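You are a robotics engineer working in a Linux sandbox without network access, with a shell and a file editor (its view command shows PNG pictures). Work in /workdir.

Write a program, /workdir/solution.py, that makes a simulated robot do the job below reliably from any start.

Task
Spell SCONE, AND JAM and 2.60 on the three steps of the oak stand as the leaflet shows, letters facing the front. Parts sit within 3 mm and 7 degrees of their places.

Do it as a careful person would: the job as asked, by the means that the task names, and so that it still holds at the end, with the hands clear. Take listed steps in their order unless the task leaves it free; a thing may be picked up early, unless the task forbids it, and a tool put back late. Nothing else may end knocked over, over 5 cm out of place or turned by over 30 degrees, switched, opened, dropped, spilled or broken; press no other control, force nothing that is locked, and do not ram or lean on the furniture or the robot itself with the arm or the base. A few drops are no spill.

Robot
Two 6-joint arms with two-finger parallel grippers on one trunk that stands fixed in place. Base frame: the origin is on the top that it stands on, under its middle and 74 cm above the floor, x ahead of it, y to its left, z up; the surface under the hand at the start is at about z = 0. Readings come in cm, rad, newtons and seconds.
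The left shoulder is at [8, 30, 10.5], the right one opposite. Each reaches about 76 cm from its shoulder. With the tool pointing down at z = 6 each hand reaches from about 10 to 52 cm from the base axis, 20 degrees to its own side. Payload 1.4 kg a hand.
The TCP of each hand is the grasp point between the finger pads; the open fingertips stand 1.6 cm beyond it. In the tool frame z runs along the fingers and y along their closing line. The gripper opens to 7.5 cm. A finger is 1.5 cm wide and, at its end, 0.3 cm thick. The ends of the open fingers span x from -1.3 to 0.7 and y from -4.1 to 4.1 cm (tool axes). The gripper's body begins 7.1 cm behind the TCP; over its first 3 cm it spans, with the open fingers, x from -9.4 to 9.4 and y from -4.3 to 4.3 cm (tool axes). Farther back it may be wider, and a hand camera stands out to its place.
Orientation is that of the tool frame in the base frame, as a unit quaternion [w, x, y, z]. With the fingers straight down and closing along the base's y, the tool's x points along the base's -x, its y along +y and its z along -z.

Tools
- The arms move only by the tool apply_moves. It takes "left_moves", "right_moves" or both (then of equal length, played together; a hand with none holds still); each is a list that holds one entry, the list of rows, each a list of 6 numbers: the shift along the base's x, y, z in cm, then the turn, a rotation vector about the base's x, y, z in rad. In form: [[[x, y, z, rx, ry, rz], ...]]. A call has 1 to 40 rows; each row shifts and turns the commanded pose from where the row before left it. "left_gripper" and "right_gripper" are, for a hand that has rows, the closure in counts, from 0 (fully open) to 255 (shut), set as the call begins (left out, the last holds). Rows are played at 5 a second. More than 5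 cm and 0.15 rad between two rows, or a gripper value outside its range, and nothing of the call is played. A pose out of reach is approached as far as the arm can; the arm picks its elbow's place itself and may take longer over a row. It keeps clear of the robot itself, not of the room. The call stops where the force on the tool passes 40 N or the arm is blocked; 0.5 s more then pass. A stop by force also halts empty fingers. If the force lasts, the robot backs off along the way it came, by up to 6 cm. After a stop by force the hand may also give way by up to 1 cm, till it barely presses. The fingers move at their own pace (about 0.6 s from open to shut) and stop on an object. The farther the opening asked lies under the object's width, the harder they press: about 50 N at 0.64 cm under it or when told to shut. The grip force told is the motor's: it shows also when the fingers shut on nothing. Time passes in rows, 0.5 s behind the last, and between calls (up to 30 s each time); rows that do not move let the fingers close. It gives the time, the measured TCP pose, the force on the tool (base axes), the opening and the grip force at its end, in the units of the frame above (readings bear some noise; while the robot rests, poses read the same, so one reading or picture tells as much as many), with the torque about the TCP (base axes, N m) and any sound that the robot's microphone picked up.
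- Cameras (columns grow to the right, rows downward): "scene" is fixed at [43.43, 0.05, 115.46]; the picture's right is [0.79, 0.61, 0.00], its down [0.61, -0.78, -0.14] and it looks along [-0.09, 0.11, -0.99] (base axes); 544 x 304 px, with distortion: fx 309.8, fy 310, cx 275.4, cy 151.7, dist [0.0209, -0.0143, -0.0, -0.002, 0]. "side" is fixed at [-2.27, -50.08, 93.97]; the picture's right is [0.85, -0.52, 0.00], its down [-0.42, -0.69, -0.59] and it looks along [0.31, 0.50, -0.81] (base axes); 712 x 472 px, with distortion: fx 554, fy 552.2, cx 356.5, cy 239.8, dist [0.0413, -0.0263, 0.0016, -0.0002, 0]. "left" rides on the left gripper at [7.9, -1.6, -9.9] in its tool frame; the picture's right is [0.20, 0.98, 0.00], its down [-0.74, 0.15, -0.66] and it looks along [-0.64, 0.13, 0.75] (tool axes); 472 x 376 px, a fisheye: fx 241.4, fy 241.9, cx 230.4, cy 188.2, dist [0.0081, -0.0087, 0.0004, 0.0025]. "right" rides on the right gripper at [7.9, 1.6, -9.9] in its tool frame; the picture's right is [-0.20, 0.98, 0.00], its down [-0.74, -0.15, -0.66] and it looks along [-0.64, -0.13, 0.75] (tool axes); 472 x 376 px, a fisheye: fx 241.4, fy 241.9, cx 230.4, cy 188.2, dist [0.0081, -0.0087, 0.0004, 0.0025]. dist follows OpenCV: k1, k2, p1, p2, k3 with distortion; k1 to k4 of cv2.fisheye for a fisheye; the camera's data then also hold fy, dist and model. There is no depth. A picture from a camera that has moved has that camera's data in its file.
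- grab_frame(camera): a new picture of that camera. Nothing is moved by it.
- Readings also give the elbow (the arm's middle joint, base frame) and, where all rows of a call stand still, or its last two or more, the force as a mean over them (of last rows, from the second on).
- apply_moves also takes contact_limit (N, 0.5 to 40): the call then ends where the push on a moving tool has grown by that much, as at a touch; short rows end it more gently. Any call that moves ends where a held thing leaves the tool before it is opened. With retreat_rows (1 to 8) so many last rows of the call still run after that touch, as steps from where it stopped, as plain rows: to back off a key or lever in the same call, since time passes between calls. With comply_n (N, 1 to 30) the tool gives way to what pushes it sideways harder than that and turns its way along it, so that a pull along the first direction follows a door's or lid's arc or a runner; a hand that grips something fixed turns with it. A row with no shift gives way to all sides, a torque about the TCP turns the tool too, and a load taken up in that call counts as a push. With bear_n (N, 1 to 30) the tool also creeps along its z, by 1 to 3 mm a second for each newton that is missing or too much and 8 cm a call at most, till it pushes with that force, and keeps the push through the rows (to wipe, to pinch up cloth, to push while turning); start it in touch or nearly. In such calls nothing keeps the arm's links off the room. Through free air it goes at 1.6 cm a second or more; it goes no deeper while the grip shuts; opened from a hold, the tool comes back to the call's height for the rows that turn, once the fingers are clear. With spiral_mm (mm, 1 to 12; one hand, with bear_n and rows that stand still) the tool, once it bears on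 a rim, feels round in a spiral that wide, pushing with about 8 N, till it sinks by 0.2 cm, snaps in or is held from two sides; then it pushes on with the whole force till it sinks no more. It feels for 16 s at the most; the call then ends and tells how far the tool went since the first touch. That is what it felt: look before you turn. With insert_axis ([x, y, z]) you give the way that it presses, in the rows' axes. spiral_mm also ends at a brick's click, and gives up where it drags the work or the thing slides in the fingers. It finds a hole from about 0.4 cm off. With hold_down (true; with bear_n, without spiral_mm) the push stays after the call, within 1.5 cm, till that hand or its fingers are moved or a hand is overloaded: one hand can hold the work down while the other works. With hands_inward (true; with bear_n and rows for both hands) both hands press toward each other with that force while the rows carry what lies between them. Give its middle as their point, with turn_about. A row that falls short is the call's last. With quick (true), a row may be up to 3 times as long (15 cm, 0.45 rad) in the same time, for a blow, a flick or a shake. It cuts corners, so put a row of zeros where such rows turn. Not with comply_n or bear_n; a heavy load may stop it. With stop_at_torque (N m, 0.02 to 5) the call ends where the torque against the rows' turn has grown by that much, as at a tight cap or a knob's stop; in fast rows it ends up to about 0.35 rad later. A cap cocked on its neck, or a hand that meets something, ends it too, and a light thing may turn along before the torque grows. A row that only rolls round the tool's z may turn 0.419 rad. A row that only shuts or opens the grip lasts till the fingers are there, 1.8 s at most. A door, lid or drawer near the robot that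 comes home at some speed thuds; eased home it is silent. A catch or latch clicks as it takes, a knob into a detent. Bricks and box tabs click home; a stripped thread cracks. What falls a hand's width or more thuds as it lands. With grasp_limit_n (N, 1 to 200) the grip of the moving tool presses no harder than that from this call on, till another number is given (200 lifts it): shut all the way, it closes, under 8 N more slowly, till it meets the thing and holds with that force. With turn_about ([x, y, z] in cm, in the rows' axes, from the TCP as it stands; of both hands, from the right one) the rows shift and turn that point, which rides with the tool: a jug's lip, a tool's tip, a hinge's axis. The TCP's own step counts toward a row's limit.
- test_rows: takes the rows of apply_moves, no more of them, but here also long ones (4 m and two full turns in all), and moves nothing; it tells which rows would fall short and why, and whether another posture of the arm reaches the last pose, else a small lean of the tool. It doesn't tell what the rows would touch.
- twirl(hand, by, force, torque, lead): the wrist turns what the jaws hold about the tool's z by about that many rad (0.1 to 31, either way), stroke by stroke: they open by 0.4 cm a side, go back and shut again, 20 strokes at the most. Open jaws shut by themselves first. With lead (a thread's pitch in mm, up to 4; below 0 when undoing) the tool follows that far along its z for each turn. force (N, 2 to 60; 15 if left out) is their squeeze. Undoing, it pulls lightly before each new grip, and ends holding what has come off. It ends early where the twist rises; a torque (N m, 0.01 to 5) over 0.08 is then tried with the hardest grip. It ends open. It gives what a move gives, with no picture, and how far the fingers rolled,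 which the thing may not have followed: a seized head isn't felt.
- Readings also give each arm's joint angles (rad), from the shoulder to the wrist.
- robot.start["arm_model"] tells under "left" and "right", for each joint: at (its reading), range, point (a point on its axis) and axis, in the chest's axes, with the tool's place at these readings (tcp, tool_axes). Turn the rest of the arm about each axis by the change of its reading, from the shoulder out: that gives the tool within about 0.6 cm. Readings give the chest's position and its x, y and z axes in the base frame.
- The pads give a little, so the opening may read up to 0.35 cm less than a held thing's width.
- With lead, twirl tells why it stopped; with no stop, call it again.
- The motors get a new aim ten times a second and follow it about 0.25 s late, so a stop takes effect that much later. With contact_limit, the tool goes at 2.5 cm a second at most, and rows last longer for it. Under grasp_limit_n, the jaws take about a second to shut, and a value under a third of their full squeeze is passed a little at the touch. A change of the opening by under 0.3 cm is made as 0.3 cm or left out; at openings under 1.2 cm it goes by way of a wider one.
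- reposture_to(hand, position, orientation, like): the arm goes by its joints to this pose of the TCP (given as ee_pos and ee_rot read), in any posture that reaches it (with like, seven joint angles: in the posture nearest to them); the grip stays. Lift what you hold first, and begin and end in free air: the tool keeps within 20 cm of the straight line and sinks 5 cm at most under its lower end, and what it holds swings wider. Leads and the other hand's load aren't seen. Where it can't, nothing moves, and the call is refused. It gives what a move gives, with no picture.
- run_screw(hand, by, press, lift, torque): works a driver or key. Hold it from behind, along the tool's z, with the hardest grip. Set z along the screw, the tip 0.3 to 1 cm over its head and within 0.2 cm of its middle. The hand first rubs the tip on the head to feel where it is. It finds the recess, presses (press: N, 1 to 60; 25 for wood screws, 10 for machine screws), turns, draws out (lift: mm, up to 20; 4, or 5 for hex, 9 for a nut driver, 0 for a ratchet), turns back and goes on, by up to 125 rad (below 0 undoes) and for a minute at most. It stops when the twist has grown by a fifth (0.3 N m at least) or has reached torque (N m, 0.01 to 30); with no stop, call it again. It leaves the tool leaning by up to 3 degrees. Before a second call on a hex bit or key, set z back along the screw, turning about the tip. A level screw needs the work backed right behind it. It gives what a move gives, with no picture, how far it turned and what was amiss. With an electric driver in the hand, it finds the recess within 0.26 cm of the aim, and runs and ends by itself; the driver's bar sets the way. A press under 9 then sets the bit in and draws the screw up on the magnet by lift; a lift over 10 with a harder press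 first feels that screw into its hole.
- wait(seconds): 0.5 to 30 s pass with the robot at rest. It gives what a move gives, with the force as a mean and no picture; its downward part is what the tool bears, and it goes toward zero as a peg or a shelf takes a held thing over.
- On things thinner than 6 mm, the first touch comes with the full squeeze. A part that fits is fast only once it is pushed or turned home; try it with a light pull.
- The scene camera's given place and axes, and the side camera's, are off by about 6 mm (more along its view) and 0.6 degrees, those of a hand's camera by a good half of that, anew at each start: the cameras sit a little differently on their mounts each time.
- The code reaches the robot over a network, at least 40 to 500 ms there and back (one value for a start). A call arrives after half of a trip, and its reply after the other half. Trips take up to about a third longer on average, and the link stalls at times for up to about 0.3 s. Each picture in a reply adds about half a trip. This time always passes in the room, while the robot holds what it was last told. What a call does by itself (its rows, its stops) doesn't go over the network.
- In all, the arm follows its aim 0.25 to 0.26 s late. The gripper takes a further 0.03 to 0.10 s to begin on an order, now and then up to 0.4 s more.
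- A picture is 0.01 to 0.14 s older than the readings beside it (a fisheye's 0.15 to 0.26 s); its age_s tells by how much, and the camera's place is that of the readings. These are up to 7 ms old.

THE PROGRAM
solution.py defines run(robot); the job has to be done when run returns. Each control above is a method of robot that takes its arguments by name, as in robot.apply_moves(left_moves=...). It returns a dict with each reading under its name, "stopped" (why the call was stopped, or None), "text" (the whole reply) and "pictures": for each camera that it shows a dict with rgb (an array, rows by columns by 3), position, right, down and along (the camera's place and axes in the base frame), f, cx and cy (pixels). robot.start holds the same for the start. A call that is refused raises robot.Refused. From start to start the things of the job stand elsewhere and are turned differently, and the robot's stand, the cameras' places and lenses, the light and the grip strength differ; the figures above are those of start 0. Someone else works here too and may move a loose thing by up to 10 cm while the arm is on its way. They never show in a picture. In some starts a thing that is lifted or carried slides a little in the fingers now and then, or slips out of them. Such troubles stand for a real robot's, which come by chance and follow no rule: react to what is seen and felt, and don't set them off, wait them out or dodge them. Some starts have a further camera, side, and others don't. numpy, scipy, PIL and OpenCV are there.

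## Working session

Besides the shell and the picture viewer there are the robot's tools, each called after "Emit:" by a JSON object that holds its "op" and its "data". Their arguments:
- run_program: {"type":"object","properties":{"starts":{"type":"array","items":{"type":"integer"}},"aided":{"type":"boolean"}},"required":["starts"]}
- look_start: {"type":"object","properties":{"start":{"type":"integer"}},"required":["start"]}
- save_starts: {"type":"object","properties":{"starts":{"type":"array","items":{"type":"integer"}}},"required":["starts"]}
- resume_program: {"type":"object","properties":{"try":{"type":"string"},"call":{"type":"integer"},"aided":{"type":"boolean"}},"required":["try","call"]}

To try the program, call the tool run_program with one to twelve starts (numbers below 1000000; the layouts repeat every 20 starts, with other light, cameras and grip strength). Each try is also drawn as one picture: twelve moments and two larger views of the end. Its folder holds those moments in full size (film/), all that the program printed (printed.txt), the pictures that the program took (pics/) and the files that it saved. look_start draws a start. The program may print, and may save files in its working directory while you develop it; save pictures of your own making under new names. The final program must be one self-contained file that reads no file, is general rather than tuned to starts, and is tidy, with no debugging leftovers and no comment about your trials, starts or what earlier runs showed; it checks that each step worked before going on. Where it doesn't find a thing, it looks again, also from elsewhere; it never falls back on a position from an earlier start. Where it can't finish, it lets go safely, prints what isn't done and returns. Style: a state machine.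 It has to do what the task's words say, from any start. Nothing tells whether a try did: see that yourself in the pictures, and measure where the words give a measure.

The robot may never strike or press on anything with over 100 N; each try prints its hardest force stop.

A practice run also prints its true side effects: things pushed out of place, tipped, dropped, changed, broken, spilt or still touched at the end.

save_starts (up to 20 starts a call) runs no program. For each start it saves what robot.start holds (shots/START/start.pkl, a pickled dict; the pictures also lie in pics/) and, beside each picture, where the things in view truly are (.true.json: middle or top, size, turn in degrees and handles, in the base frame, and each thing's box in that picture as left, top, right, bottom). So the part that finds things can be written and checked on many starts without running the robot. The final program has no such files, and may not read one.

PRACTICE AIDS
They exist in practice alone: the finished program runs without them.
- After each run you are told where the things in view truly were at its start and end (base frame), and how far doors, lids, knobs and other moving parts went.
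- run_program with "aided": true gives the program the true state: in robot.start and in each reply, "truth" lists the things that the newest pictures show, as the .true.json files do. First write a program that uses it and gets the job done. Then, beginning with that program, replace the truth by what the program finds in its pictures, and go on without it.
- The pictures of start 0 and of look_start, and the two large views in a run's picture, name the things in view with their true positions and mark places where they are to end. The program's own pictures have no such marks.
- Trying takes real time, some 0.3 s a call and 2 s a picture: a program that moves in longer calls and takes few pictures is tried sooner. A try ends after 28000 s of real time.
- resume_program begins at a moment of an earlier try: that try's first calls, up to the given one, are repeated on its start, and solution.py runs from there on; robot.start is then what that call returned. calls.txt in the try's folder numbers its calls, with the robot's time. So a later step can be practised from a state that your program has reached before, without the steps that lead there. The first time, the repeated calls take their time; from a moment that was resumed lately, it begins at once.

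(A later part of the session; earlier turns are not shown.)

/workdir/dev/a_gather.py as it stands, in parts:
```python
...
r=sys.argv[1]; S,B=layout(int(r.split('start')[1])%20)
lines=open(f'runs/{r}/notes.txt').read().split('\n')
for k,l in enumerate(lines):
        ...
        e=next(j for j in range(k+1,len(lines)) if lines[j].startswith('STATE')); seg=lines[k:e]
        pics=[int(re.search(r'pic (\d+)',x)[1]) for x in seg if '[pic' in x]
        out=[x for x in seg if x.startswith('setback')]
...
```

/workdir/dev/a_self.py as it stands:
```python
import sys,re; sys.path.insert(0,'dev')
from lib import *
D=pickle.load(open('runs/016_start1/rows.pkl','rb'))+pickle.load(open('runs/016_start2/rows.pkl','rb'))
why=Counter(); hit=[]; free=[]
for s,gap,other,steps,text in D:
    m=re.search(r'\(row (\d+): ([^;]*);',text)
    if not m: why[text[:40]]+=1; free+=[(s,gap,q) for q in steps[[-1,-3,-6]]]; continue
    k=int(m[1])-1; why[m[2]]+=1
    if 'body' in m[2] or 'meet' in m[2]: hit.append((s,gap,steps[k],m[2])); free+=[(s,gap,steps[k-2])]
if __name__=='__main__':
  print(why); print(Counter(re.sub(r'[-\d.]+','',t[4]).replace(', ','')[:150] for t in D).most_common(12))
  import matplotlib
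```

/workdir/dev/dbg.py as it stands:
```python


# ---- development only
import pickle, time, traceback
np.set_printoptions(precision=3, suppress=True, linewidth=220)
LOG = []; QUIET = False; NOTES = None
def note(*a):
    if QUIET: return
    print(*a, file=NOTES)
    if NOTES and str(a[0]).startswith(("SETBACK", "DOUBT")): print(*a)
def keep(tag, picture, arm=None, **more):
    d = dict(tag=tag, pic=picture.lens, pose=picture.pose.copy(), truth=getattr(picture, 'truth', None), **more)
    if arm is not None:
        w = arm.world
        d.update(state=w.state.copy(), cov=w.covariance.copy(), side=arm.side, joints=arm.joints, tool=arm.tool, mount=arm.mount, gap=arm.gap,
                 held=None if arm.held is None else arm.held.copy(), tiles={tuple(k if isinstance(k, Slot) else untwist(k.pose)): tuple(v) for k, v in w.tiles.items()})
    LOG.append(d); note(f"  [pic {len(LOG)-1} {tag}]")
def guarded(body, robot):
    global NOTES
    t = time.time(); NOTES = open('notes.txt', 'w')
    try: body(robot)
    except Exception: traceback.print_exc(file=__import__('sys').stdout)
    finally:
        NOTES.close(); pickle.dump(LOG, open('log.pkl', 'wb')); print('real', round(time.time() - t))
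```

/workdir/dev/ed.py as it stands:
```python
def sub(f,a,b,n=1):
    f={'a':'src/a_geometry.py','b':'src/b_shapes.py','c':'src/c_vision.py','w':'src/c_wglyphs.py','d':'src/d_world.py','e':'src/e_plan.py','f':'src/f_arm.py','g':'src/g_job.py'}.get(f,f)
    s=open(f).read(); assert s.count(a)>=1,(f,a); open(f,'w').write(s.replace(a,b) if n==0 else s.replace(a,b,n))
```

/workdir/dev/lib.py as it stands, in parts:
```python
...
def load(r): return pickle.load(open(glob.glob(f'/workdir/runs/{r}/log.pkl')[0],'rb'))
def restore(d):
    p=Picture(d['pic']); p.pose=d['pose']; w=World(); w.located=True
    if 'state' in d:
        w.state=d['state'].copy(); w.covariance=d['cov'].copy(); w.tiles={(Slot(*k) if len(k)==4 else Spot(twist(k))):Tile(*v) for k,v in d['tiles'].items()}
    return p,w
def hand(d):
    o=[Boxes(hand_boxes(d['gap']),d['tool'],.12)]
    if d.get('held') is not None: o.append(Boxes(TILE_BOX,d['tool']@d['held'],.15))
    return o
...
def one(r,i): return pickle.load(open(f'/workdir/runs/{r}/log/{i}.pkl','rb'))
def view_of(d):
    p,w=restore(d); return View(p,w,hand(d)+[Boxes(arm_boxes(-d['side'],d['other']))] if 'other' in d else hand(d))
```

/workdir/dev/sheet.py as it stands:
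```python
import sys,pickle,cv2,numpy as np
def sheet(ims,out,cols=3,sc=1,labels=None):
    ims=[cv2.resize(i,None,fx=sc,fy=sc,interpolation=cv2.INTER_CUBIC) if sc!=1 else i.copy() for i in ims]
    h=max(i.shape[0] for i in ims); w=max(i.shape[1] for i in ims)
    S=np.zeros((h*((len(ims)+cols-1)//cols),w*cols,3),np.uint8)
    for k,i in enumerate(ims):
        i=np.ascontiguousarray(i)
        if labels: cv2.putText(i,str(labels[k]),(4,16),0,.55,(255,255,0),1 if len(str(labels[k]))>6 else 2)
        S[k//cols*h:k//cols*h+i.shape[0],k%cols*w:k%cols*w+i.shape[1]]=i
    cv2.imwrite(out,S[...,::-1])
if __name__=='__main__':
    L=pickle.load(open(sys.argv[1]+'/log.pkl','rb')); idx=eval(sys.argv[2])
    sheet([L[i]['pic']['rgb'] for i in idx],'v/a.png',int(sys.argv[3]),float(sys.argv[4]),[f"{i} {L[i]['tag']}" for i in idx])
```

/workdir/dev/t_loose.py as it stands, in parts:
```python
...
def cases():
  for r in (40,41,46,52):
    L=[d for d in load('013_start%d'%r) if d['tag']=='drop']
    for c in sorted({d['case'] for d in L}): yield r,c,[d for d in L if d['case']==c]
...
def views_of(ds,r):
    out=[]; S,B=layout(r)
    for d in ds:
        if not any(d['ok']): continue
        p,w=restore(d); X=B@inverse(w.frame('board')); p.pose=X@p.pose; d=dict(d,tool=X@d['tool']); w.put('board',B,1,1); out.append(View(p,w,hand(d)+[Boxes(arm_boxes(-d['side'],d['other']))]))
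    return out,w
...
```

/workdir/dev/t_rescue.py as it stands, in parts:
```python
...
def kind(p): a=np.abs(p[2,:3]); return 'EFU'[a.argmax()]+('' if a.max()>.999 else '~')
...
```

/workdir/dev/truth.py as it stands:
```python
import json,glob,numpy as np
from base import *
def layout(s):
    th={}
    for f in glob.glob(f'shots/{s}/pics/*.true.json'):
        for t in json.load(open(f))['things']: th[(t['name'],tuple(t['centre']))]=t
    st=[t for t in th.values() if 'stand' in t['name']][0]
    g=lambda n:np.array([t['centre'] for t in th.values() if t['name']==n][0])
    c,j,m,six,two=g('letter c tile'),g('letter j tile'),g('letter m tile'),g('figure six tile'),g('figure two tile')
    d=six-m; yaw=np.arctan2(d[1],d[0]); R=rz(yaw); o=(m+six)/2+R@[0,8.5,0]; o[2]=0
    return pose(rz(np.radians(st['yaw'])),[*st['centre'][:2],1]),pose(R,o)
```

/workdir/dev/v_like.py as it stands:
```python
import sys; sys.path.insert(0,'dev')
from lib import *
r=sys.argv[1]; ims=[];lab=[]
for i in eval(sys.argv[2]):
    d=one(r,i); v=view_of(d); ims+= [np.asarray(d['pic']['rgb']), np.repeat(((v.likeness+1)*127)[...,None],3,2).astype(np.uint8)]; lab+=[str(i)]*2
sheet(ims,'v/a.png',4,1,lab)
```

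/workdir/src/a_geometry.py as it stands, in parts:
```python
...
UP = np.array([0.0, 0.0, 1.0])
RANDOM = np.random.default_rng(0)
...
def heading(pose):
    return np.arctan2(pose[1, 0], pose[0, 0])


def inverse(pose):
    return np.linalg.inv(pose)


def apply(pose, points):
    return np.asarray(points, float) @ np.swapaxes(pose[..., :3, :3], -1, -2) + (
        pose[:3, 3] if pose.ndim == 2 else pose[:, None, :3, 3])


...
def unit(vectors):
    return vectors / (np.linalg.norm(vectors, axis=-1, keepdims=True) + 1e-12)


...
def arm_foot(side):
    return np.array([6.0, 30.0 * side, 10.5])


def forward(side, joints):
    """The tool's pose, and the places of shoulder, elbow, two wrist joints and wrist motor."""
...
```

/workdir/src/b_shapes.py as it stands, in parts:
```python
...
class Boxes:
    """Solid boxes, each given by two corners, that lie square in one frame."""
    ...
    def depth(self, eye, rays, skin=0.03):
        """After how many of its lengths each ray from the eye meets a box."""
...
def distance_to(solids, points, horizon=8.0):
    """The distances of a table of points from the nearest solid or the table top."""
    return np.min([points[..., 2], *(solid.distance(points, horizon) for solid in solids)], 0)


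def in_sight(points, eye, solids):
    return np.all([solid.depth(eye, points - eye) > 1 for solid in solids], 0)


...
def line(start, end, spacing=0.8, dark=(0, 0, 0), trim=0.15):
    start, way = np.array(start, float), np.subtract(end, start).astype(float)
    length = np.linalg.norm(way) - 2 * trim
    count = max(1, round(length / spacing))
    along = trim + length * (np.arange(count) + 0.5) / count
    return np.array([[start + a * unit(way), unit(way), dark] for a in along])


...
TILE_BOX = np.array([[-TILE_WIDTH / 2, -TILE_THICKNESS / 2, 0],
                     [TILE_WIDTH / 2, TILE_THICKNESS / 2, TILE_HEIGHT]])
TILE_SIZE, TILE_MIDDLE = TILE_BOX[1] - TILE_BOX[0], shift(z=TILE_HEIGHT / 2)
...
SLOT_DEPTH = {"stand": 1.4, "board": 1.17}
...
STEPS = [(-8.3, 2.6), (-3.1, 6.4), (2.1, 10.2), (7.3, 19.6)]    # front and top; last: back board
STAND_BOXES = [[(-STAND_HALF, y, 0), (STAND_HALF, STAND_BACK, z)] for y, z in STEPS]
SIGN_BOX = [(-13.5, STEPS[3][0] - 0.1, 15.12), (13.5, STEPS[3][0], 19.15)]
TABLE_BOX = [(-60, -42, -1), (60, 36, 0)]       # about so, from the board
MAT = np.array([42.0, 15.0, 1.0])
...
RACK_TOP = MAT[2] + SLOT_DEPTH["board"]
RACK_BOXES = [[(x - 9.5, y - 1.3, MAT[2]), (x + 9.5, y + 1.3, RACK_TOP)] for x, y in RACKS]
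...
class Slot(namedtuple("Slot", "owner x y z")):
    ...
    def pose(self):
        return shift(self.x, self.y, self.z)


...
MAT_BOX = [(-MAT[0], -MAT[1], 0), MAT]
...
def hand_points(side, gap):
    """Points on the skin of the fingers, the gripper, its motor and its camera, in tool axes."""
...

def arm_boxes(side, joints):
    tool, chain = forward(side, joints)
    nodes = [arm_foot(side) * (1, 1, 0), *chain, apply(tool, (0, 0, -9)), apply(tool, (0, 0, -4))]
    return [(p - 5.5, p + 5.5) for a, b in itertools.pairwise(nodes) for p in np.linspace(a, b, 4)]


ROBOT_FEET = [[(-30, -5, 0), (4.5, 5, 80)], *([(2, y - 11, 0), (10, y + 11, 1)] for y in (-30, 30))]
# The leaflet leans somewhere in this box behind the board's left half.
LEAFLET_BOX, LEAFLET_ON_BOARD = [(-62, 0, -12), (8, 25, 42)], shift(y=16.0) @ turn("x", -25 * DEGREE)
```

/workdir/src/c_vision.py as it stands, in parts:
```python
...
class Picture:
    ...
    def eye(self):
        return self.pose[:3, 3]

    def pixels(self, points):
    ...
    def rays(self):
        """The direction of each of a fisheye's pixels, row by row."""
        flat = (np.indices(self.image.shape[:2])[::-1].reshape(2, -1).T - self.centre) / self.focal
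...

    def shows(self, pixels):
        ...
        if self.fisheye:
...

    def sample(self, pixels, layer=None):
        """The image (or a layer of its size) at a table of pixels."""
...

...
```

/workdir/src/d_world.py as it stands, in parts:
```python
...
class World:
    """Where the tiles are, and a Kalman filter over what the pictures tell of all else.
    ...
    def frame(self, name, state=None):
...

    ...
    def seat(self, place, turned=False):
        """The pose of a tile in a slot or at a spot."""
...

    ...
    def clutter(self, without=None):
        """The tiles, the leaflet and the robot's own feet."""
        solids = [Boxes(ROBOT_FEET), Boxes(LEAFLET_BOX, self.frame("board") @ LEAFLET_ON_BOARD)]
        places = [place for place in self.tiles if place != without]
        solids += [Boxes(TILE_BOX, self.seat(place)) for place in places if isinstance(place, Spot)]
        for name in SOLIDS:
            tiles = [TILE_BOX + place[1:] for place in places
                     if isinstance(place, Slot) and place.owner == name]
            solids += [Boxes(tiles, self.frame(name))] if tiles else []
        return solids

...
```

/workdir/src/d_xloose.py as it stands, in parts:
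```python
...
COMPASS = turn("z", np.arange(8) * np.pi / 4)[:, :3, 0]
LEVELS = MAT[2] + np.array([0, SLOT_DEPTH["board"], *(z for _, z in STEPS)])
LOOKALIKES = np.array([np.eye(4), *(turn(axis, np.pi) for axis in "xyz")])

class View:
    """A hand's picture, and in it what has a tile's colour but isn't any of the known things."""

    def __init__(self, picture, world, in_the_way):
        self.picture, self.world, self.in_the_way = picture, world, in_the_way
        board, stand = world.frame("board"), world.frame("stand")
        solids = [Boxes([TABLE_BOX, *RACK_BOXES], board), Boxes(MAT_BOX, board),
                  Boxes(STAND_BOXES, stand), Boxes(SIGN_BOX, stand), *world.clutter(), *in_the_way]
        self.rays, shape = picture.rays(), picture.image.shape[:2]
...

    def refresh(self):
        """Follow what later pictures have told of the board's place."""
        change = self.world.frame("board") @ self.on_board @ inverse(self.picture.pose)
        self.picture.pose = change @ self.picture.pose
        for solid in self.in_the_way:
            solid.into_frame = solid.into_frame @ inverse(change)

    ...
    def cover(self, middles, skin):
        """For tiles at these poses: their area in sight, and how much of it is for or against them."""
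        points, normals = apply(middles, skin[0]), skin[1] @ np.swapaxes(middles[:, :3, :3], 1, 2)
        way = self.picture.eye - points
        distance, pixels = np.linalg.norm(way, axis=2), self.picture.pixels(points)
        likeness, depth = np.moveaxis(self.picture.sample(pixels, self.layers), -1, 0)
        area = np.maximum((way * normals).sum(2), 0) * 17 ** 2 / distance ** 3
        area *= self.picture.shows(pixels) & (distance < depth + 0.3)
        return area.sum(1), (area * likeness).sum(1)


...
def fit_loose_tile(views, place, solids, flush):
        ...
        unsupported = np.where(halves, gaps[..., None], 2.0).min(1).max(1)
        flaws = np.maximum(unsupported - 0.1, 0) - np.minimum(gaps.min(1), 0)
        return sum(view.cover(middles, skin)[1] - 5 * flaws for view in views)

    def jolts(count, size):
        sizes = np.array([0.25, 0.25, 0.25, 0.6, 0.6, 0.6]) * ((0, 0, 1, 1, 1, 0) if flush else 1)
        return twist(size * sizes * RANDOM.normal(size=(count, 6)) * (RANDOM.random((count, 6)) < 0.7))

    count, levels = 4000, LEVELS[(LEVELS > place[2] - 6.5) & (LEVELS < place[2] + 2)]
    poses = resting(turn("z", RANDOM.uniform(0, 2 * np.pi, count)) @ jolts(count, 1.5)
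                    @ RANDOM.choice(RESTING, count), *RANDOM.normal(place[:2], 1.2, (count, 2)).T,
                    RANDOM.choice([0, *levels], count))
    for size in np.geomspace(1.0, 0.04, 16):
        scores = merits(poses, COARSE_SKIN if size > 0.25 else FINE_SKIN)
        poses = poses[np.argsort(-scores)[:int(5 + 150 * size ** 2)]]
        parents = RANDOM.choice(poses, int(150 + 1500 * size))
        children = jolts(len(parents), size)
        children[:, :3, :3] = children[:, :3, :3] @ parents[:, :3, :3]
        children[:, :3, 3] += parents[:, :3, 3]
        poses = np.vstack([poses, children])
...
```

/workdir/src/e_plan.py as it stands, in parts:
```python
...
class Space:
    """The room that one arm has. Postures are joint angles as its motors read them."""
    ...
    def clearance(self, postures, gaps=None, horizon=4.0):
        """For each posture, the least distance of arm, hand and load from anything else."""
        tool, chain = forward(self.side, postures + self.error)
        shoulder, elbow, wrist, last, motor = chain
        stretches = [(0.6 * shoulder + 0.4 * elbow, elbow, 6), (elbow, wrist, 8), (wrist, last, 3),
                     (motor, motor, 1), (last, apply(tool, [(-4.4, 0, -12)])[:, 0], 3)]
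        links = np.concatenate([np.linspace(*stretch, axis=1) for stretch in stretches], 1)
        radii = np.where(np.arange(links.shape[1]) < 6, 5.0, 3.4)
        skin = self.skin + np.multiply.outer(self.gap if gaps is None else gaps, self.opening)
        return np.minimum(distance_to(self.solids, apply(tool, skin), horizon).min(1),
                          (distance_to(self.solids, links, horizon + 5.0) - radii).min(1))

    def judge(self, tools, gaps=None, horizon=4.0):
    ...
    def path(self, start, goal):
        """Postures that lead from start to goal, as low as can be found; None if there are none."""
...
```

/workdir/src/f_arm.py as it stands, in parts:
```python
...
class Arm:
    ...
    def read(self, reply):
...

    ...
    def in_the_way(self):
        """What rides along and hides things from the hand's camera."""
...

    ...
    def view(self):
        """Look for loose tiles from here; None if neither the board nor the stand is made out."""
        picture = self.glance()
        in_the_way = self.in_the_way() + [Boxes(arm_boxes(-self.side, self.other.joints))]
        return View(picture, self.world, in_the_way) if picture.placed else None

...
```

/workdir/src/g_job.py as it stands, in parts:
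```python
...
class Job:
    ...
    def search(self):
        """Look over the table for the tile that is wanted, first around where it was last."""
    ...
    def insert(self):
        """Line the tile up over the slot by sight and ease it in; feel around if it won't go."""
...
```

```bash
cd /workdir; export OMP_NUM_THREADS=1 OPENBLAS_NUM_THREADS=1; cat dev/ed.py; python3 - <<'E'
import sys; sys.path.insert(0,'dev')
from ed import sub
sub('b','''ROBOT_FEET = [[(-30, -5, 0), (4.5, 5, 80)], *([(2, y - 11, 0), (10, y + 11, 1)] for y in (-30, 30))]
''','''# The robot's trunk and its arms' feet, with the berth that it gives them.
ROBOT_BODY = [[(-30, -7.5, 0), (5.5, 7.5, 80)],
              *([(1, y - 11, 0), (10.8, y + 11, 6)] for y in (-30, 30))]
''')
sub('b','''def in_sight(''','''def distance_to_rod(points, start, end):
    """The distances of each row of points from a line between two ends of its own."""
    way, points = (end - start)[..., None, :], points - start[..., None, :]
    along = (points * way).sum(-1, keepdims=True) / (way * way).sum(-1, keepdims=True)
    return np.linalg.norm(points - along.clip(0, 1) * way, axis=-1)


def in_sight(''')
sub('e','''        skin = self.skin + np.multiply.outer(self.gap if gaps is None else gaps, self.opening)
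        return np.minimum(distance_to(self.solids, apply(tool, skin), horizon).min(1),
                          (distance_to(self.solids, links, horizon + 5.0) - radii).min(1))
''','''        gaps = self.gap if gaps is None else gaps
        skin, foot = apply(tool, self.skin + np.multiply.outer(gaps, self.opening)), arm_foot(self.side)
        return np.hstack([distance_to(self.solids, skin, horizon),
                          distance_to(self.solids, links, horizon + 5.0) - radii,
                          distance_to_rod(skin[:, ::3], foot * (1, 1, 0), foot + 3 * UP) - 7.6,
                          distance_to_rod(skin[:, ::3], shoulder, elbow) - 5.4]).min(1)
''')
import re
for f in ('src/d_world.py',):
    s=open(f).read(); open(f,'w').write(s.replace('ROBOT_FEET','ROBOT_BODY'))
E
cat > dev/a_self4.py <<'E'
import sys; sys.path.insert(0,'dev')
from a_self import *
w=World()
def cl(s,gap,q):
    sp=Space(w,s,gap); t=forward(s,q)[0]; 
    return sp.clearance(q[None])[0], apply(t,hand_points(s,gap))[:,2].min()
H=np.array([cl(*h[:3]) for h in hit if 'body' in h[3]]); F=np.array([cl(*f) for f in free]); H=H[H[:,1]>0,0]; F=F[F[:,1]>3,0]
print(len(H),np.sort(H)[-12:],np.percentile(H,[10,50,90])); print(len(F),(F<0).mean(),np.percentile(F,[1,3,5,10]))
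E
python3 dev/a_self4.py
```

```text
def sub(f,a,b,n=1):
    f={'a':'src/a_geometry.py','b':'src/b_shapes.py','c':'src/c_vision.py','w':'src/c_wglyphs.py','d':'src/d_world.py','e':'src/e_plan.py','f':'src/f_arm.py','g':'src/g_job.py'}.get(f,f)
    s=open(f).read(); assert s.count(a)>=1,(f,a); open(f,'w').write(s.replace(a,b) if n==0 else s.replace(a,b,n))
489 [-0.286 -0.283 -0.23  -0.227 -0.223 -0.212 -0.174 -0.166 -0.015  0.034  0.363  0.363] [-5.991 -1.964 -0.794]
3684 0.18865363735070576 [-5.157 -3.151 -2.097 -1.143]
```

```bash
cd /workdir; export OMP_NUM_THREADS=1 OPENBLAS_NUM_THREADS=1; cat > dev/a_tab.py <<'E'
import sys,re,os; sys.path.insert(0,'dev')
from lib import *
import lib; lib.QUIET=True
from truth import layout
# examine episodes: list of (run, pics, place)
out=[]
for r in ('014_start61','014_start66'):
    S,B=layout(int(r.split('start')[1])%20)
    lines=open(f'runs/{r}/notes.txt').read().split('\n')
    for k,l in enumerate(lines):
        if l.startswith('   examine'):
            place=np.array(l[l.index('[')+1:-1].split(),float); pics=[]; j=k+1
            while not lines[j].startswith(('   options','   examine','STATE','setback')):
                if '[pic' in lines[j]: pics.append(int(re.search(r'pic (\d+)',lines[j])[1]))
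                j+=1
            if len(pics)<2: continue
            d=one(r,pics[-1]); p,w=restore(d); pb=apply(inverse(w.frame('board')),place)
            T={}
            for i in pics:
                for t in one(r,i)['truth']:
                    if 'tile' in t['name']: T[t['name'],tuple(t['centre'])]=t
            T=[dict(t,c=apply(inverse(B),t['centre'])) for t in T.values()]
            known=[(s.pose@TILE_MIDDLE)[:3,3] if s.owner=='board' else (inverse(w.frame('board'))@w.seat(s)@TILE_MIDDLE)[:3,3] for s in w.tiles]
            T=[t for t in T if min(np.linalg.norm(t['c']-q) for q in known)>1 and np.linalg.norm(t['c']-pb)<4]
            out.append(dict(run=r,pics=pics,place=pb,true=T))
pickle.dump(out,open('dev/episodes.pkl','wb'))
print(len(out),Counter((e['run'],len(e['true']),len(e['true'])==1 and (abs(e['true'][0]['c'][0])>42 or abs(e['true'][0]['c'][1])>15)) for e in out))
seen={}
for k,e in enumerate(out):
    if len(e['true'])==1:
        t=e['true'][0]; seen.setdefault((e['run'][-2:],t['name'][7:10],tuple(t['c'].round(0).tolist()),t['tilt']),[]).append(k)
for a,b in seen.items(): print(*a,b)
E
python3 dev/a_tab.py
```

```text
607 Counter({('014_start66', 0, False): 371, ('014_start61', 0, False): 126, ('014_start61', 1, np.True_): 48, ('014_start61', 2, False): 24, ('014_start66', 1, np.True_): 20, ('014_start61', 1, np.False_): 13, ('014_start66', 1, np.False_): 5})
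61 s t (20.0, 6.0, 3.0) 50 [0]
61 s t (15.0, -20.0, 0.0) 90 [1, 6]
61 s t (47.0, -6.0, 2.0) 90 [7, 17]
61 n t (-0.0, -4.0, 8.0) 90 [31]
61 s t (15.0, -20.0, 2.0) 90 [33, 131, 133]
61 n t (38.0, -10.0, 2.0) 90 [41, 42, 43]
61 a t (-21.0, -5.0, 2.0) 90 [66]
61 a t (-17.0, -17.0, 0.0) 90 [67, 68]
61 a t (-47.0, -6.0, 0.0) 90 [69, 78]
61 a t (-41.0, -10.0, 2.0) 104 [72, 73, 74, 75, 76, 77]
61 a t (-15.0, -19.0, 0.0) 90 [81, 82]
61 a t (47.0, -6.0, 2.0) 90 [83, 87, 113]
61 m t (-32.0, -6.0, 3.0) 90 [100]
61 m t (-15.0, -20.0, 2.0) 90 [101, 102, 103, 108, 109]
61 six (-17.0, -19.0, 1.0) 95 [147, 157]
61 n t (17.0, -20.0, 0.0) 90 [150]
61 s t (-48.0, -6.0, 2.0) 90 [152, 154]
61 n t (15.0, -20.0, 2.0) 90 [164]
61 a t (48.0, -6.0, 2.0) 90 [168, 173]
61 m t (-20.0, -22.0, 0.0) 90 [174, 175, 176, 177, 178, 179, 180, 181, 182]
61 six (-18.0, -18.0, 0.0) 90 [193, 196, 197, 198, 199]
61 m t (15.0, -20.0, 0.0) 90 [194, 195]
61 six (-47.0, -5.0, 1.0) 77 [200]
61 m t (16.0, -19.0, 0.0) 90 [208]
61 m t (16.0, -20.0, 0.0) 90 [210]
66 s t (35.0, 4.0, 3.0) 90 [249]
66 n t (-5.0, -8.0, 8.0) 90 [308]
66 n t (-15.0, -20.0, 2.0) 90 [309]
66 n t (-14.0, -20.0, 0.0) 90 [310, 311]
66 n t (15.0, -20.0, 0.0) 90 [313]
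66 e t (-48.0, -6.0, 0.0) 90 [332, 369]
66 a t (-4.0, -7.0, 8.0) 90 [370]
66 a t (-15.0, -20.0, 2.0) 90 [371, 397, 399, 425, 443, 530]
66 m t (23.0, 4.0, 1.0) 90 [481]
66 m t (47.0, -6.0, 0.0) 90 [482, 492]
66 m t (47.0, -6.0, 2.0) 90 [493, 501, 513, 521, 532, 553]
66 s t (-31.0, -11.0, 2.0) 74 [600]
```

```bash
cd /workdir; export OMP_NUM_THREADS=1 OPENBLAS_NUM_THREADS=1; cat > dev/v_ep.py <<'E'
import sys; sys.path.insert(0,'dev')
from lib import *
E=pickle.load(open('dev/episodes.pkl','rb')); ims=[];lab=[]
for k in eval(sys.argv[1]):
    e=E[k]
    for i in (e['pics']+[e['pics'][-1]])[:3]:
        d=one(e['run'],i); p,w=restore(d); c=e['true'][0]['c'] if e['true'] else e['place']
        u=p.pixels(apply(w.frame('board'),[c]))[0].astype(int).clip(60,(412,316))
        ims.append(np.asarray(d['pic']['rgb'])[u[1]-60:u[1]+60,u[0]-60:u[0]+60]); lab.append(str(k))
sheet(ims,'v/a.png',12,1.3,lab)
E
python3 dev/v_ep.py "[1,7,33,67,69,72,81,83,101,147,152,168,174,193,200,249,309,310,313,332,371,481,482,493,600,41,66,100]"
```

```text
(no output)
```

View /workdir/v/a.png

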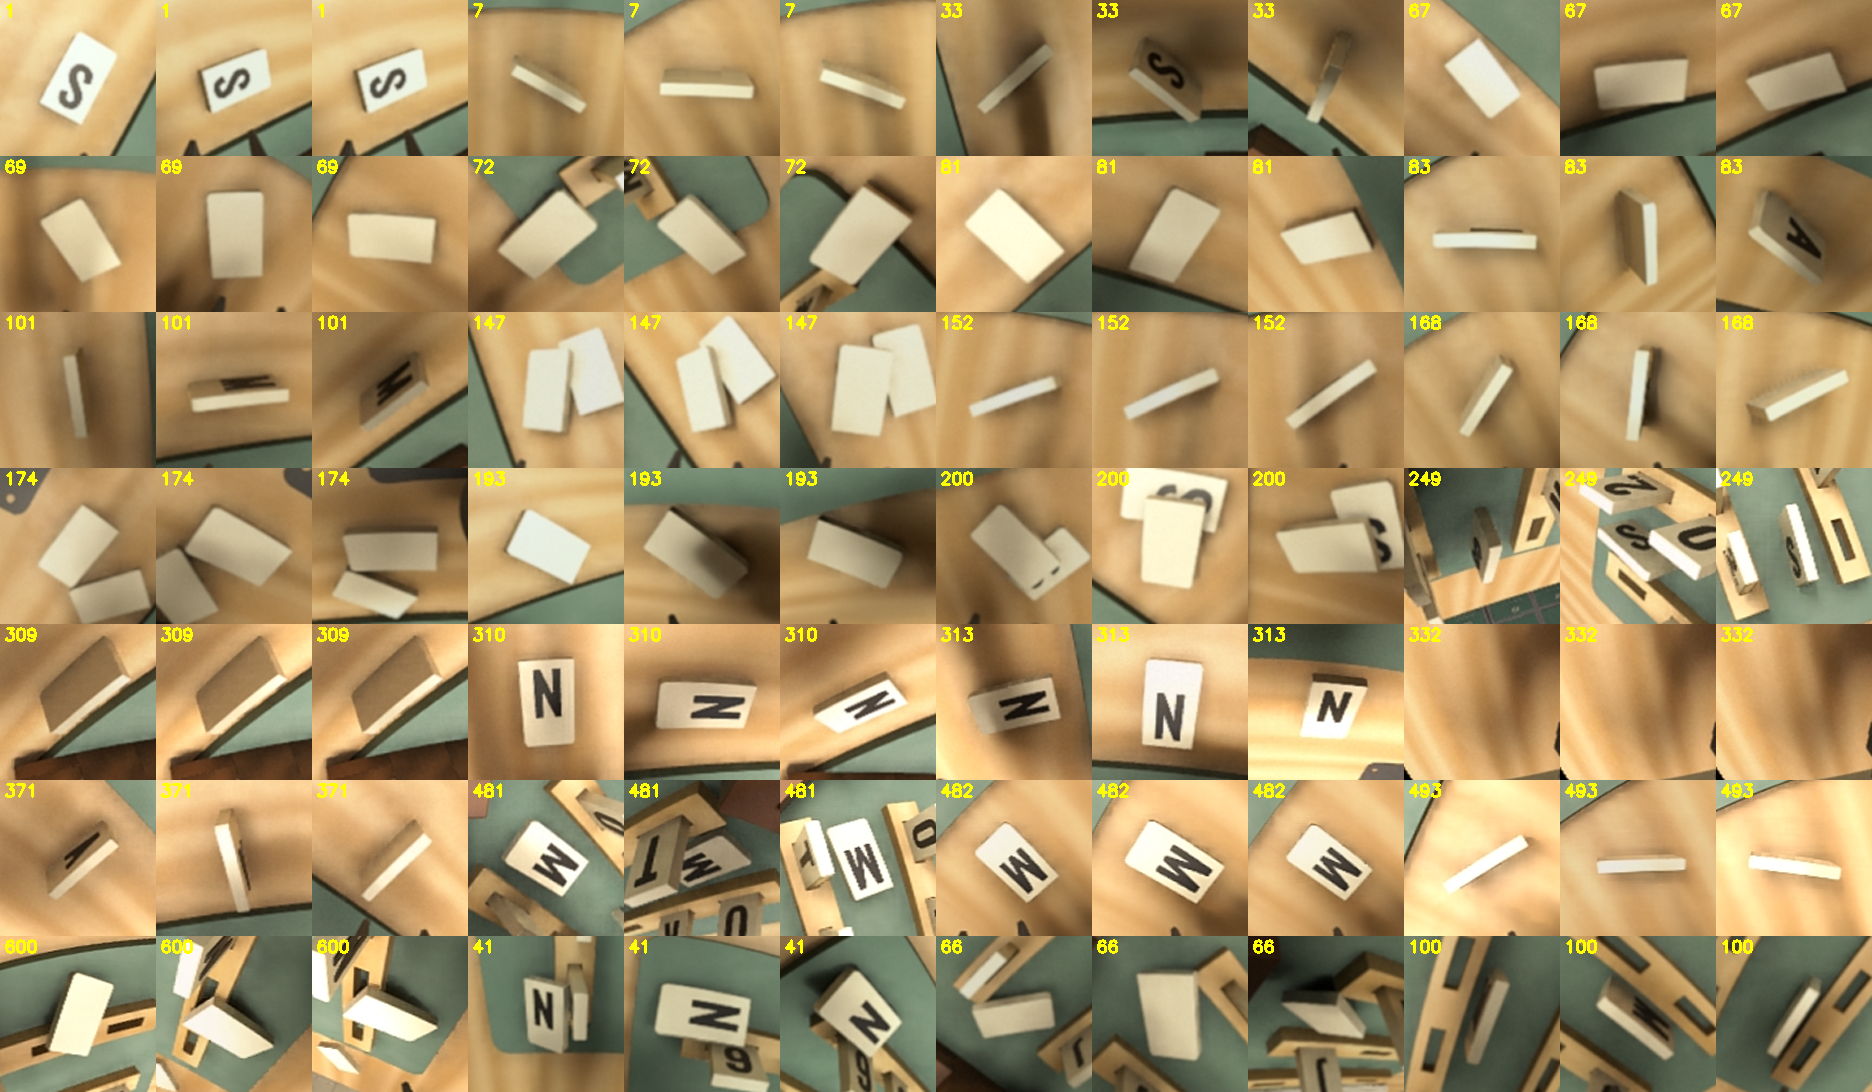

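```bash
cd /workdir; export OMP_NUM_THREADS=1 OPENBLAS_NUM_THREADS=1; ls /tmp/loose*.pkl; du -sh runs/01[123]_*/log.pkl | tr '\n' ' '; cat > dev/c_data.py <<'E'
import sys,re,os; sys.path.insert(0,'dev')
from lib import *
import lib; lib.QUIET=True
from truth import layout
LV=np.r_[0,LEVELS]
def usual(colours,mask):
    small,mask=colours[::4,::4],mask[::4,::4]
    if mask.sum()<5: return None
    u=np.median(small[mask],0)
    for width in (0.25,0.15,0.1):
        d=small-u; wgt=np.float32(mask*np.exp(-(d[...,1]**2+d[...,2]**2)/width**2))
        num=cv2.GaussianBlur(small*wgt[...,None],(0,0),8)+1e-3*np.median(small[mask],0); u=num/(cv2.GaussianBlur(wgt,(0,0),8)+1e-3)[...,None]
    return cv2.resize(np.float32(u),colours.shape[1::-1])
def samples(p,w,way,tiles,avoid,n=60):
    board,stand=w.frame('board'),w.frame('stand'); rays=p.rays(); shape=p.image.shape[:2]
    G=[Boxes(TABLE_BOX,board),Boxes(RACK_BOXES,board),Boxes(MAT_BOX,board),Boxes(STAND_BOXES,stand),Boxes(SIGN_BOX,stand),Boxes(ROBOT_BODY,grow=1),Boxes(LEAFLET_BOX,board@LEAFLET_ON_BOARD),*way]
    D=np.array([g.depth(p.eye,rays) for g in G]); depth=D.min(0); beh=np.where(depth<40,D.argmin(0),9)
    z=p.eye[2]+depth*rays[:,2]; kind=np.where(beh<4,2*beh+(np.abs(z[:,None]-LV).min(1)<.05),-1).reshape(shape)
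    kind[~p.shows(np.indices(shape)[::-1].transpose(1,2,0))]=-1
    lab=np.zeros(len(rays),int); known=np.zeros(len(rays),bool); best=depth.copy()
    for pose,loose in tiles:
        t=Boxes(TILE_BOX,pose).depth(p.eye,rays); m=t<best
        if not m.any(): continue
        best[m]=t[m]; q=apply(inverse(pose@TILE_MIDDLE),p.eye+t[m,None]*rays[m]); ax=(np.abs(q)-TILE_SIZE/2).argmax(1)
        nz=pose[2,ax]*np.sign(q[np.arange(len(q)),ax]); lab[m]=np.where(nz>.6,1,2)+2*(not loose); known[m]=not loose
    for c in avoid:
        v=c-p.eye; lab[(np.linalg.norm(v-(rays@v)[:,None]*rays,axis=1)<3.8)&(lab==0)]=9
    lab=lab.reshape(shape); known=known.reshape(shape)
    c=np.log(p.image+3); col=np.stack([c[...,1],c[...,0]-c[...,1],c[...,2]-c[...,1]],-1); out=[]
    for k in range(1,8):
        u=usual(col,(kind==k)&~known)
        if u is None: continue
        for l in range(5):
            m=cv2.erode(np.uint8(lab==l),np.ones((5,5)))&cv2.erode(np.uint8(kind==k),np.ones((3,3))); idx=np.flatnonzero(m)
            if len(idx):
                idx=RANDOM.choice(idx,min(len(idx)//8+1,n)); out.append(np.c_[np.full(len(idx),k),np.full(len(idx),l),(col-u).reshape(-1,3)[idx],col.reshape(-1,3)[idx]])
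    return np.vstack(out) if out else np.zeros((0,8))
def true_pose(t,B):
    c=apply(inverse(B),t['centre']); yaw=np.radians(t['yaw'])-heading(B)
    return c,yaw
if __name__=='__main__':
  X=[]
  if sys.argv[1]=='0':
    import t_loose
    res={**pickle.load(open('/tmp/loose0.pkl','rb')),**pickle.load(open('/tmp/loose1.pkl','rb'))}
    for r,c,ds in t_loose.cases():
        if (r,c) not in res: continue
        vs,w=t_loose.views_of(ds,r)
        for v in vs[-4:]:
            x=samples(v.picture,w,v.in_the_way,[(w.seat(s),False) for s in w.tiles]+[(res[r,c][0]@inverse(TILE_MIDDLE),True)],[]); X.append(np.c_[x,np.full(len(x),r)])
  else:
    for r in ('014_start61','014_start66'):
        S,B=layout(int(r[-2:])%20); n=len(os.listdir(f'runs/{r}/log'))
        for i in range(0,n,4):
            d=one(r,i)
            if 'other' not in d: continue
            p,w=restore(d); T=[t for t in d['truth'] if 'tile' in t['name']]; C=np.array([apply(w.frame('board')@inverse(B),t['centre']) for t in T]).reshape(-1,3)
            tiles=[]; used=np.zeros(len(C),bool); avoid=[]
            for s in w.tiles:
                m=(w.seat(s)@TILE_MIDDLE)[:3,3]; e=np.linalg.norm(C-m,axis=1)
                if isinstance(s,Slot): tiles.append((w.seat(s),False)); used|=e<.6
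                elif (e<.2).any(): tiles.append((w.seat(s),True)); used|=e<.2
                else: avoid.append(m)
            x=samples(p,w,hand(d)+[Boxes(arm_boxes(-d['side'],d['other']))],tiles,avoid+list(C[~used])); X.append(np.c_[x,np.full(len(x),int(r[-2:]))])
  np.save(f'/tmp/col{sys.argv[1]}.npy',np.vstack(X)); print(np.vstack(X).shape)
E
time (python3 dev/c_data.py 0 & python3 dev/c_data.py 1; wait)
cat > dev/c_plot.py <<'E'
import numpy as np,cv2
X=np.vstack([np.load(f'/tmp/col{k}.npy') for k in (0,1)]); rng=np.random.default_rng(0); rng.shuffle(X)
names=['','table','rackside','racktop','matside','mat','oakside','oaktop']; S=np.full((2*330,6*330,3),255,np.uint8)
for j,k in enumerate((1,2,3,5,6,7)):
    for row,(fx,fy) in enumerate(((lambda x:x[:,3]*300,lambda x:x[:,4]*300),(lambda x:x[:,2]*75,lambda x:(x[:,4]-x[:,3])*200))):
        for l,col,n in((0,(0,0,0),6000),(4,(255,200,150),1200),(2,(255,0,0),1200),(3,(150,200,255),600),(1,(0,0,255),1200)):
            x=X[(X[:,0]==k)&(X[:,1]==l)][:n]; u=(j*330+(165+fx(x)).clip(0,329)).astype(int); v=(row*330+(165-fy(x)).clip(0,329)).astype(int); S[v,u]=col
        cv2.line(S,(j*330+165,row*330),(j*330+165,row*330+330),(0,200,0)); cv2.line(S,(j*330,row*330+165),(j*330+330,row*330+165),(0,200,0)); cv2.rectangle(S,(j*330,row*330),(j*330+330,row*330+330),(128,128,128))
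    cv2.putText(S,names[k],(j*330+4,14),0,.5,(0,0,0))
cv2.imwrite('v/a.png',S)
E
python3 dev/c_plot.py
```

```text
/tmp/loose0.pkl
/tmp/loose1.pkl
34M	runs/011_start2/log.pkl 26M	runs/011_start3/log.pkl 42M	runs/011_start5/log.pkl 12M	runs/011_start8/log.pkl 32M	runs/012_start20/log.pkl 44M	runs/012_start21/log.pkl 44M	runs/012_start23/log.pkl 43M	runs/012_start24/log.pkl 39M	runs/012_start26/log.pkl 49M	runs/012_start27/log.pkl 43M	runs/012_start28/log.pkl 46M	runs/012_start29/log.pkl 43M	runs/012_start30/log.pkl 6.8M	runs/012_start31/log.pkl 44M	runs/013_start40/log.pkl 35M	runs/013_start41/log.pkl 47M	runs/013_start46/log.pkl 52M	runs/013_start52/log.pkl (55946, 9)
(270956, 9)
real	2m53.132s
user	3m28.660s
sys	0m9.958s
```

View /workdir/v/a.png

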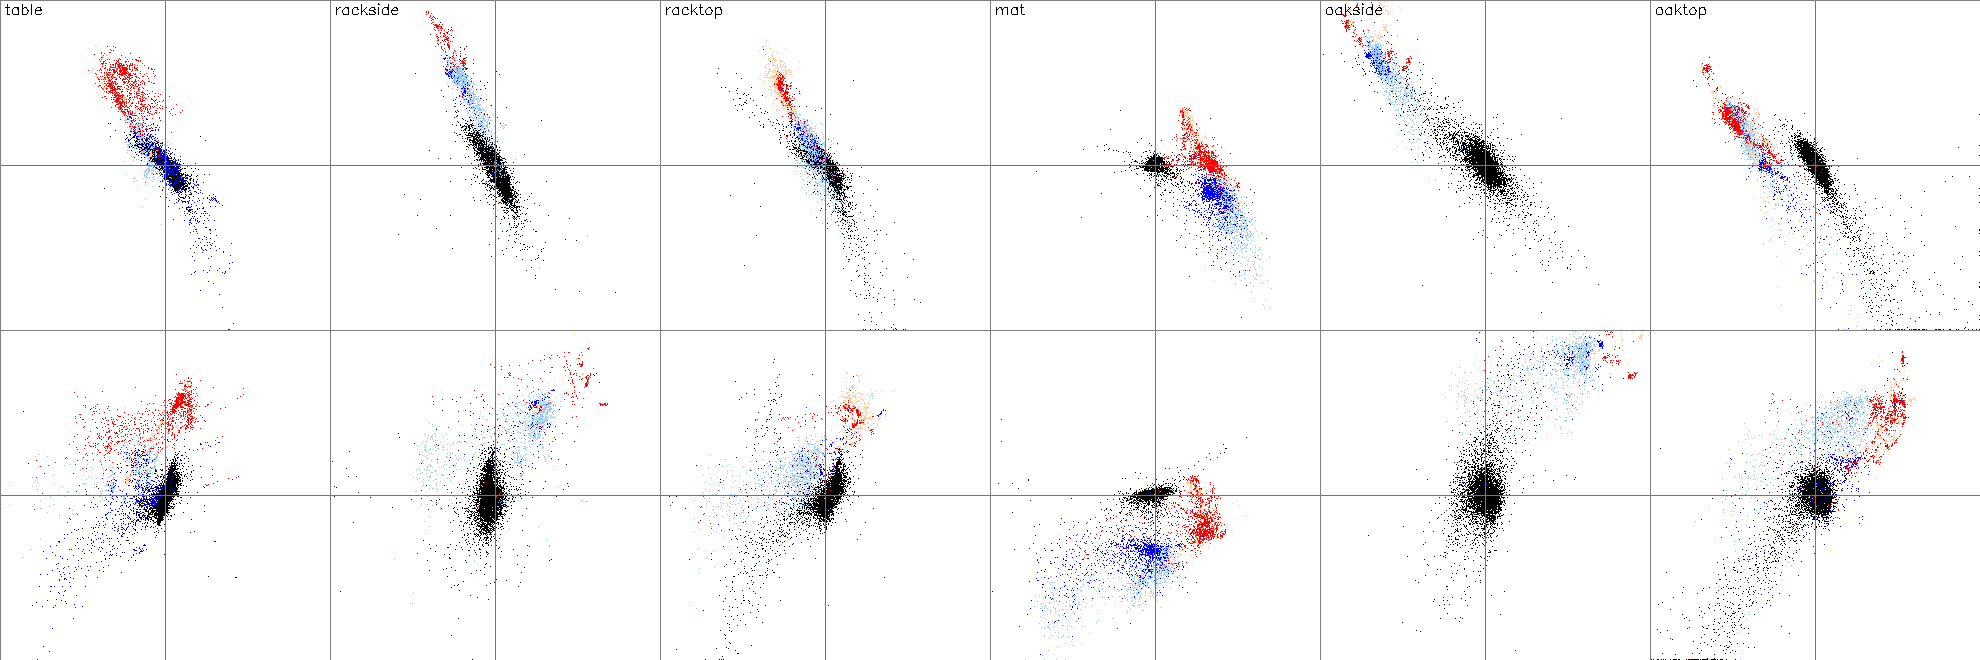

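```bash
cd /workdir; export OMP_NUM_THREADS=1 OPENBLAS_NUM_THREADS=1; cat > dev/c_fit.py <<'E'
import numpy as np
from scipy.optimize import minimize
np.set_printoptions(precision=3,suppress=True,linewidth=200)
X=np.vstack([np.load(f'/tmp/col{k}.npy') for k in (0,1)])
names=['','table','rackside','racktop','matside','mat','oakside','oaktop']
for k in range(1,8):
    x=X[X[:,0]==k]; top=np.isin(x[:,1],(1,3)); side=np.isin(x[:,1],(2,4)); neg=x[:,1]==0
    pos=top|(side&(k not in(1,3))); A=np.c_[x[:,2:5].clip(-1.5,1.5),np.ones(len(x))]
    wt=np.where(neg,3/neg.sum(),0)+np.where(top,.6/max(top.sum(),1),0)+np.where(side&pos,.4/max(side.sum(),1),0); y=np.where(pos,1,-1)
    f=lambda v:(wt/(1+np.exp(np.clip(y*(A@v),-30,30)))).sum()+2e-5*v[:3]@v[:3]
    v0=minimize(lambda v:(wt*np.logaddexp(0,-y*(A@v))).sum()+2e-5*v[:3]@v[:3],np.zeros(4)).x; v=minimize(f,v0).x; s=A@v
    print(names[k],neg.sum(),top.sum(),side.sum(),(v/3).round(2),'FP',np.array([(s[neg&(x[:,8]==r)]>0).mean() for r in(40,41,46,52,61,66)]),'top',(s[top]>0).mean().round(3),np.median(s[top]/3).round(1),'side',(s[side]>0).mean().round(2),'neg',np.percentile(s[neg]/3,[50,90]))
E
python3 dev/c_fit.py 2>&1 | grep -v Warn
```

```text
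  print(names[k],neg.sum(),top.sum(),side.sum(),(v/3).round(2),'FP',np.array([(s[neg&(x[:,8]==r)]>0).mean() for r in(40,41,46,52,61,66)]),'top',(s[top]>0).mean().round(3),np.median(s[top]/3).round(1),'side',(s[side]>0).mean().round(2),'neg',np.percentile(s[neg]/3,[50,90]))
  ret = ret.dtype.type(ret / rcount)
table 45581 7175 1558 [-1.56 -6.8  12.52 -2.28] FP [0.002 0.001 0.013 0.004 0.007 0.007] top 0.968 2.0 side 0.18 neg [-2.277 -1.554]
rackside 28792 311 3415 [ 0.11  0.85 14.54 -2.15] FP [0.037 0.031 0.011 0.071 0.008 0.01 ] top 0.958 3.6 side 0.77 neg [-2.353 -1.374]
racktop 35704 5265 26066 [ 3.29 -3.38 11.2  -2.74] FP [0.011 0.003 0.001 0.015 0.003 0.003] top 0.916 2.0 side 0.01 neg [-2.598 -1.675]
matside 14061 6 4 [ 7.09 -0.41  0.85 -4.03] FP [  nan   nan 0.    0.    0.012 0.011] top 1.0 3.4 side 0.25 neg [-4.307 -3.367]
mat 44781 12245 26983 [ 1.18 17.87  2.19 -1.84] FP [0.076 0.037 0.013 0.028 0.01  0.007] top 0.969 1.8 side 0.97 neg [-1.866 -1.56 ]
oakside 32245 461 5946 [ 1.42 -7.49  3.27 -2.92] FP [0.013 0.04  0.038 0.013 0.022 0.014] top 0.996 3.7 side 0.89 neg [-2.9   -2.111]
oaktop 28953 1391 5959 [  0.37 -17.49  -5.89  -1.76] FP [0.037 0.042 0.078 0.046 0.001 0.001] top 0.978 2.3 side 0.92 neg [-1.814 -1.418]
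```

```bash
cd /workdir; export OMP_NUM_THREADS=1 OPENBLAS_NUM_THREADS=1; python3 - <<'E'
import sys; sys.path.insert(0,'dev')
from ed import sub
f='src/d_xloose.py'; s=open(f).read()
a=s.index('class View:'); b=s.index('    def refresh(self):')
s=s[:a]+'''# How a tile stands out from the sides and the tops of table, racks, mat and stand: the weights of
# the differences in brightness, redness and blueness, and what they have to add up to.
CONTRASTS = {(0, True): (-1.5, -6.8, 12.5, 2.3), (1, False): (0.1, 0.9, 14.5, 2.3),
             (1, True): (3.3, -3.4, 11.2, 2.7), (2, True): (1.2, 17.9, 2.2, 1.9),
             (3, False): (1.4, -7.5, 3.3, 2.9), (3, True): (0.4, -17.5, -5.9, 1.9)}


def local_colour(colours, mask):
    """The colour that a surface has around each pixel, whatever small things lie on it."""
    small, mask = colours[::4, ::4], mask[::4, ::4]
    usual = overall = np.median(small[mask], 0)
    for tolerance in (0.25, 0.15, 0.1):
        weight = (mask * np.exp(-np.square((small - usual)[..., 1:] / tolerance).sum(2)))[..., None]
        sums = cv2.GaussianBlur(np.dstack([weight * (small - overall), weight]), (0, 0), 8)
        usual = overall + sums[..., :3] / (sums[..., 3:] + 1e-3)
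    return cv2.resize(usual, colours.shape[1::-1])


class View:
    """A hand's picture, and in it what stands out like a tile but isn't any of the known things."""

    def __init__(self, picture, world, in_the_way):
        self.picture, self.world, self.in_the_way = picture, world, in_the_way
        board, stand = world.frame("board"), world.frame("stand")
        self.on_board = inverse(board) @ picture.pose
        solids = [Boxes(TABLE_BOX, board), Boxes(RACK_BOXES, board), Boxes(MAT_BOX, board),
                  Boxes(STAND_BOXES, stand), Boxes(SIGN_BOX, stand), *world.clutter(), *in_the_way]
        self.rays, shape = picture.rays(), picture.image.shape[:2]
        depths = np.array([solid.depth(picture.eye, self.rays) for solid in solids])
        self.depth = depths.min(0).reshape(shape).astype(np.float32)
        points = picture.eye + self.depth[..., None] * self.rays.reshape(*shape, 3)
        level = np.abs(points[..., 2:] - LEVELS).min(2) < 0.05
        lit = picture.shows(np.indices(shape).T[..., ::-1].swapaxes(0, 1))
        behind = np.where(lit & (self.depth < 45) & (points[..., 0] > 9),
                          depths.argmin(0).reshape(shape), len(solids))

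        colours = np.log(picture.image + 3) @ np.float32([[0, 1, 0], [1, -1, -1], [0, 0, 1]])
        likeness, judged = np.ones(shape, np.float32), np.zeros(shape, bool)
        for (solid, top), (*weights, least) in CONTRASTS.items():
            mask = (behind == solid) & (level == top)
            if mask[::4, ::4].sum() > 10:
                difference = colours - local_colour(colours, mask)
                verdict = np.where(difference[..., 0] < -0.9, 0, difference @ weights - least)
                np.minimum(likeness, verdict.clip(-1), out=likeness,
                           where=cv2.dilate(np.uint8(mask), np.ones((3, 3))) > 0)
                judged |= mask
        for operation, size in ((cv2.MORPH_OPEN, 3), (cv2.MORPH_CLOSE, 5)):
            likeness = cv2.morphologyEx(likeness * judged, operation, np.ones((size, size)))
        self.likeness = likeness * judged
        # Over bare wood, a tile's upright sides take on the wood's colour.
        for_sides = np.where((behind < 2) & level, self.likeness.clip(-0.1), self.likeness)
        self.layers = cv2.merge([*(cv2.GaussianBlur(layer, (0, 0), 1.5)
                                   for layer in (self.likeness, for_sides)), self.depth])

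'''+s[b:]
s=s.replace('''        likeness, depth = np.moveaxis(self.picture.sample(pixels, self.layers), -1, 0)
''','''        for_tops, for_sides, depth = np.moveaxis(self.picture.sample(pixels, self.layers), -1, 0)
        likeness = for_sides + (for_tops - for_sides) * (2 * unit(normals)[..., 2]).clip(0, 1)
''')
s=s.replace('LEVELS = MAT[2] + np.array([0, SLOT_DEPTH["board"], *(z for _, z in STEPS)])','LEVELS = np.array([0, MAT[2], RACK_TOP, *(MAT[2] + z for _, z in STEPS)])')
s=s.replace('RANDOM.choice([0, *levels], count))','RANDOM.choice(levels, count))').replace('(LEVELS < place[2] + 2)]','(LEVELS < place[2] + 2) | (LEVELS == 0)]')
open(f,'w').write(s)
sub('b','''def arm_boxes(side, joints):
''','''def arm_boxes(side, joints):
    """Boxes round an arm, from its foot to its hand."""
''')
sub('f','''        in_the_way = self.in_the_way() + [Boxes(arm_boxes(-self.side, self.other.joints))]
        return View(picture, self.world, in_the_way) if picture.placed else None''','''        arms = Boxes(arm_boxes(-self.side, self.other.joints) + arm_boxes(self.side, self.joints)[:10])
        return View(picture, self.world, [*self.in_the_way(), arms]) if picture.placed else None''')
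sub('dev/lib.py',"hand(d)+[Boxes(arm_boxes(-d['side'],d['other']))] if","hand(d)+[Boxes(arm_boxes(-d['side'],d['other'])+arm_boxes(d['side'],d['joints'])[:10])] if")
E
time python3 dev/v_like.py 014_start61 "[15,16,17,23,25,36]"
```

```text
real	0m1.985s
user	0m1.786s
sys	0m0.161s
```

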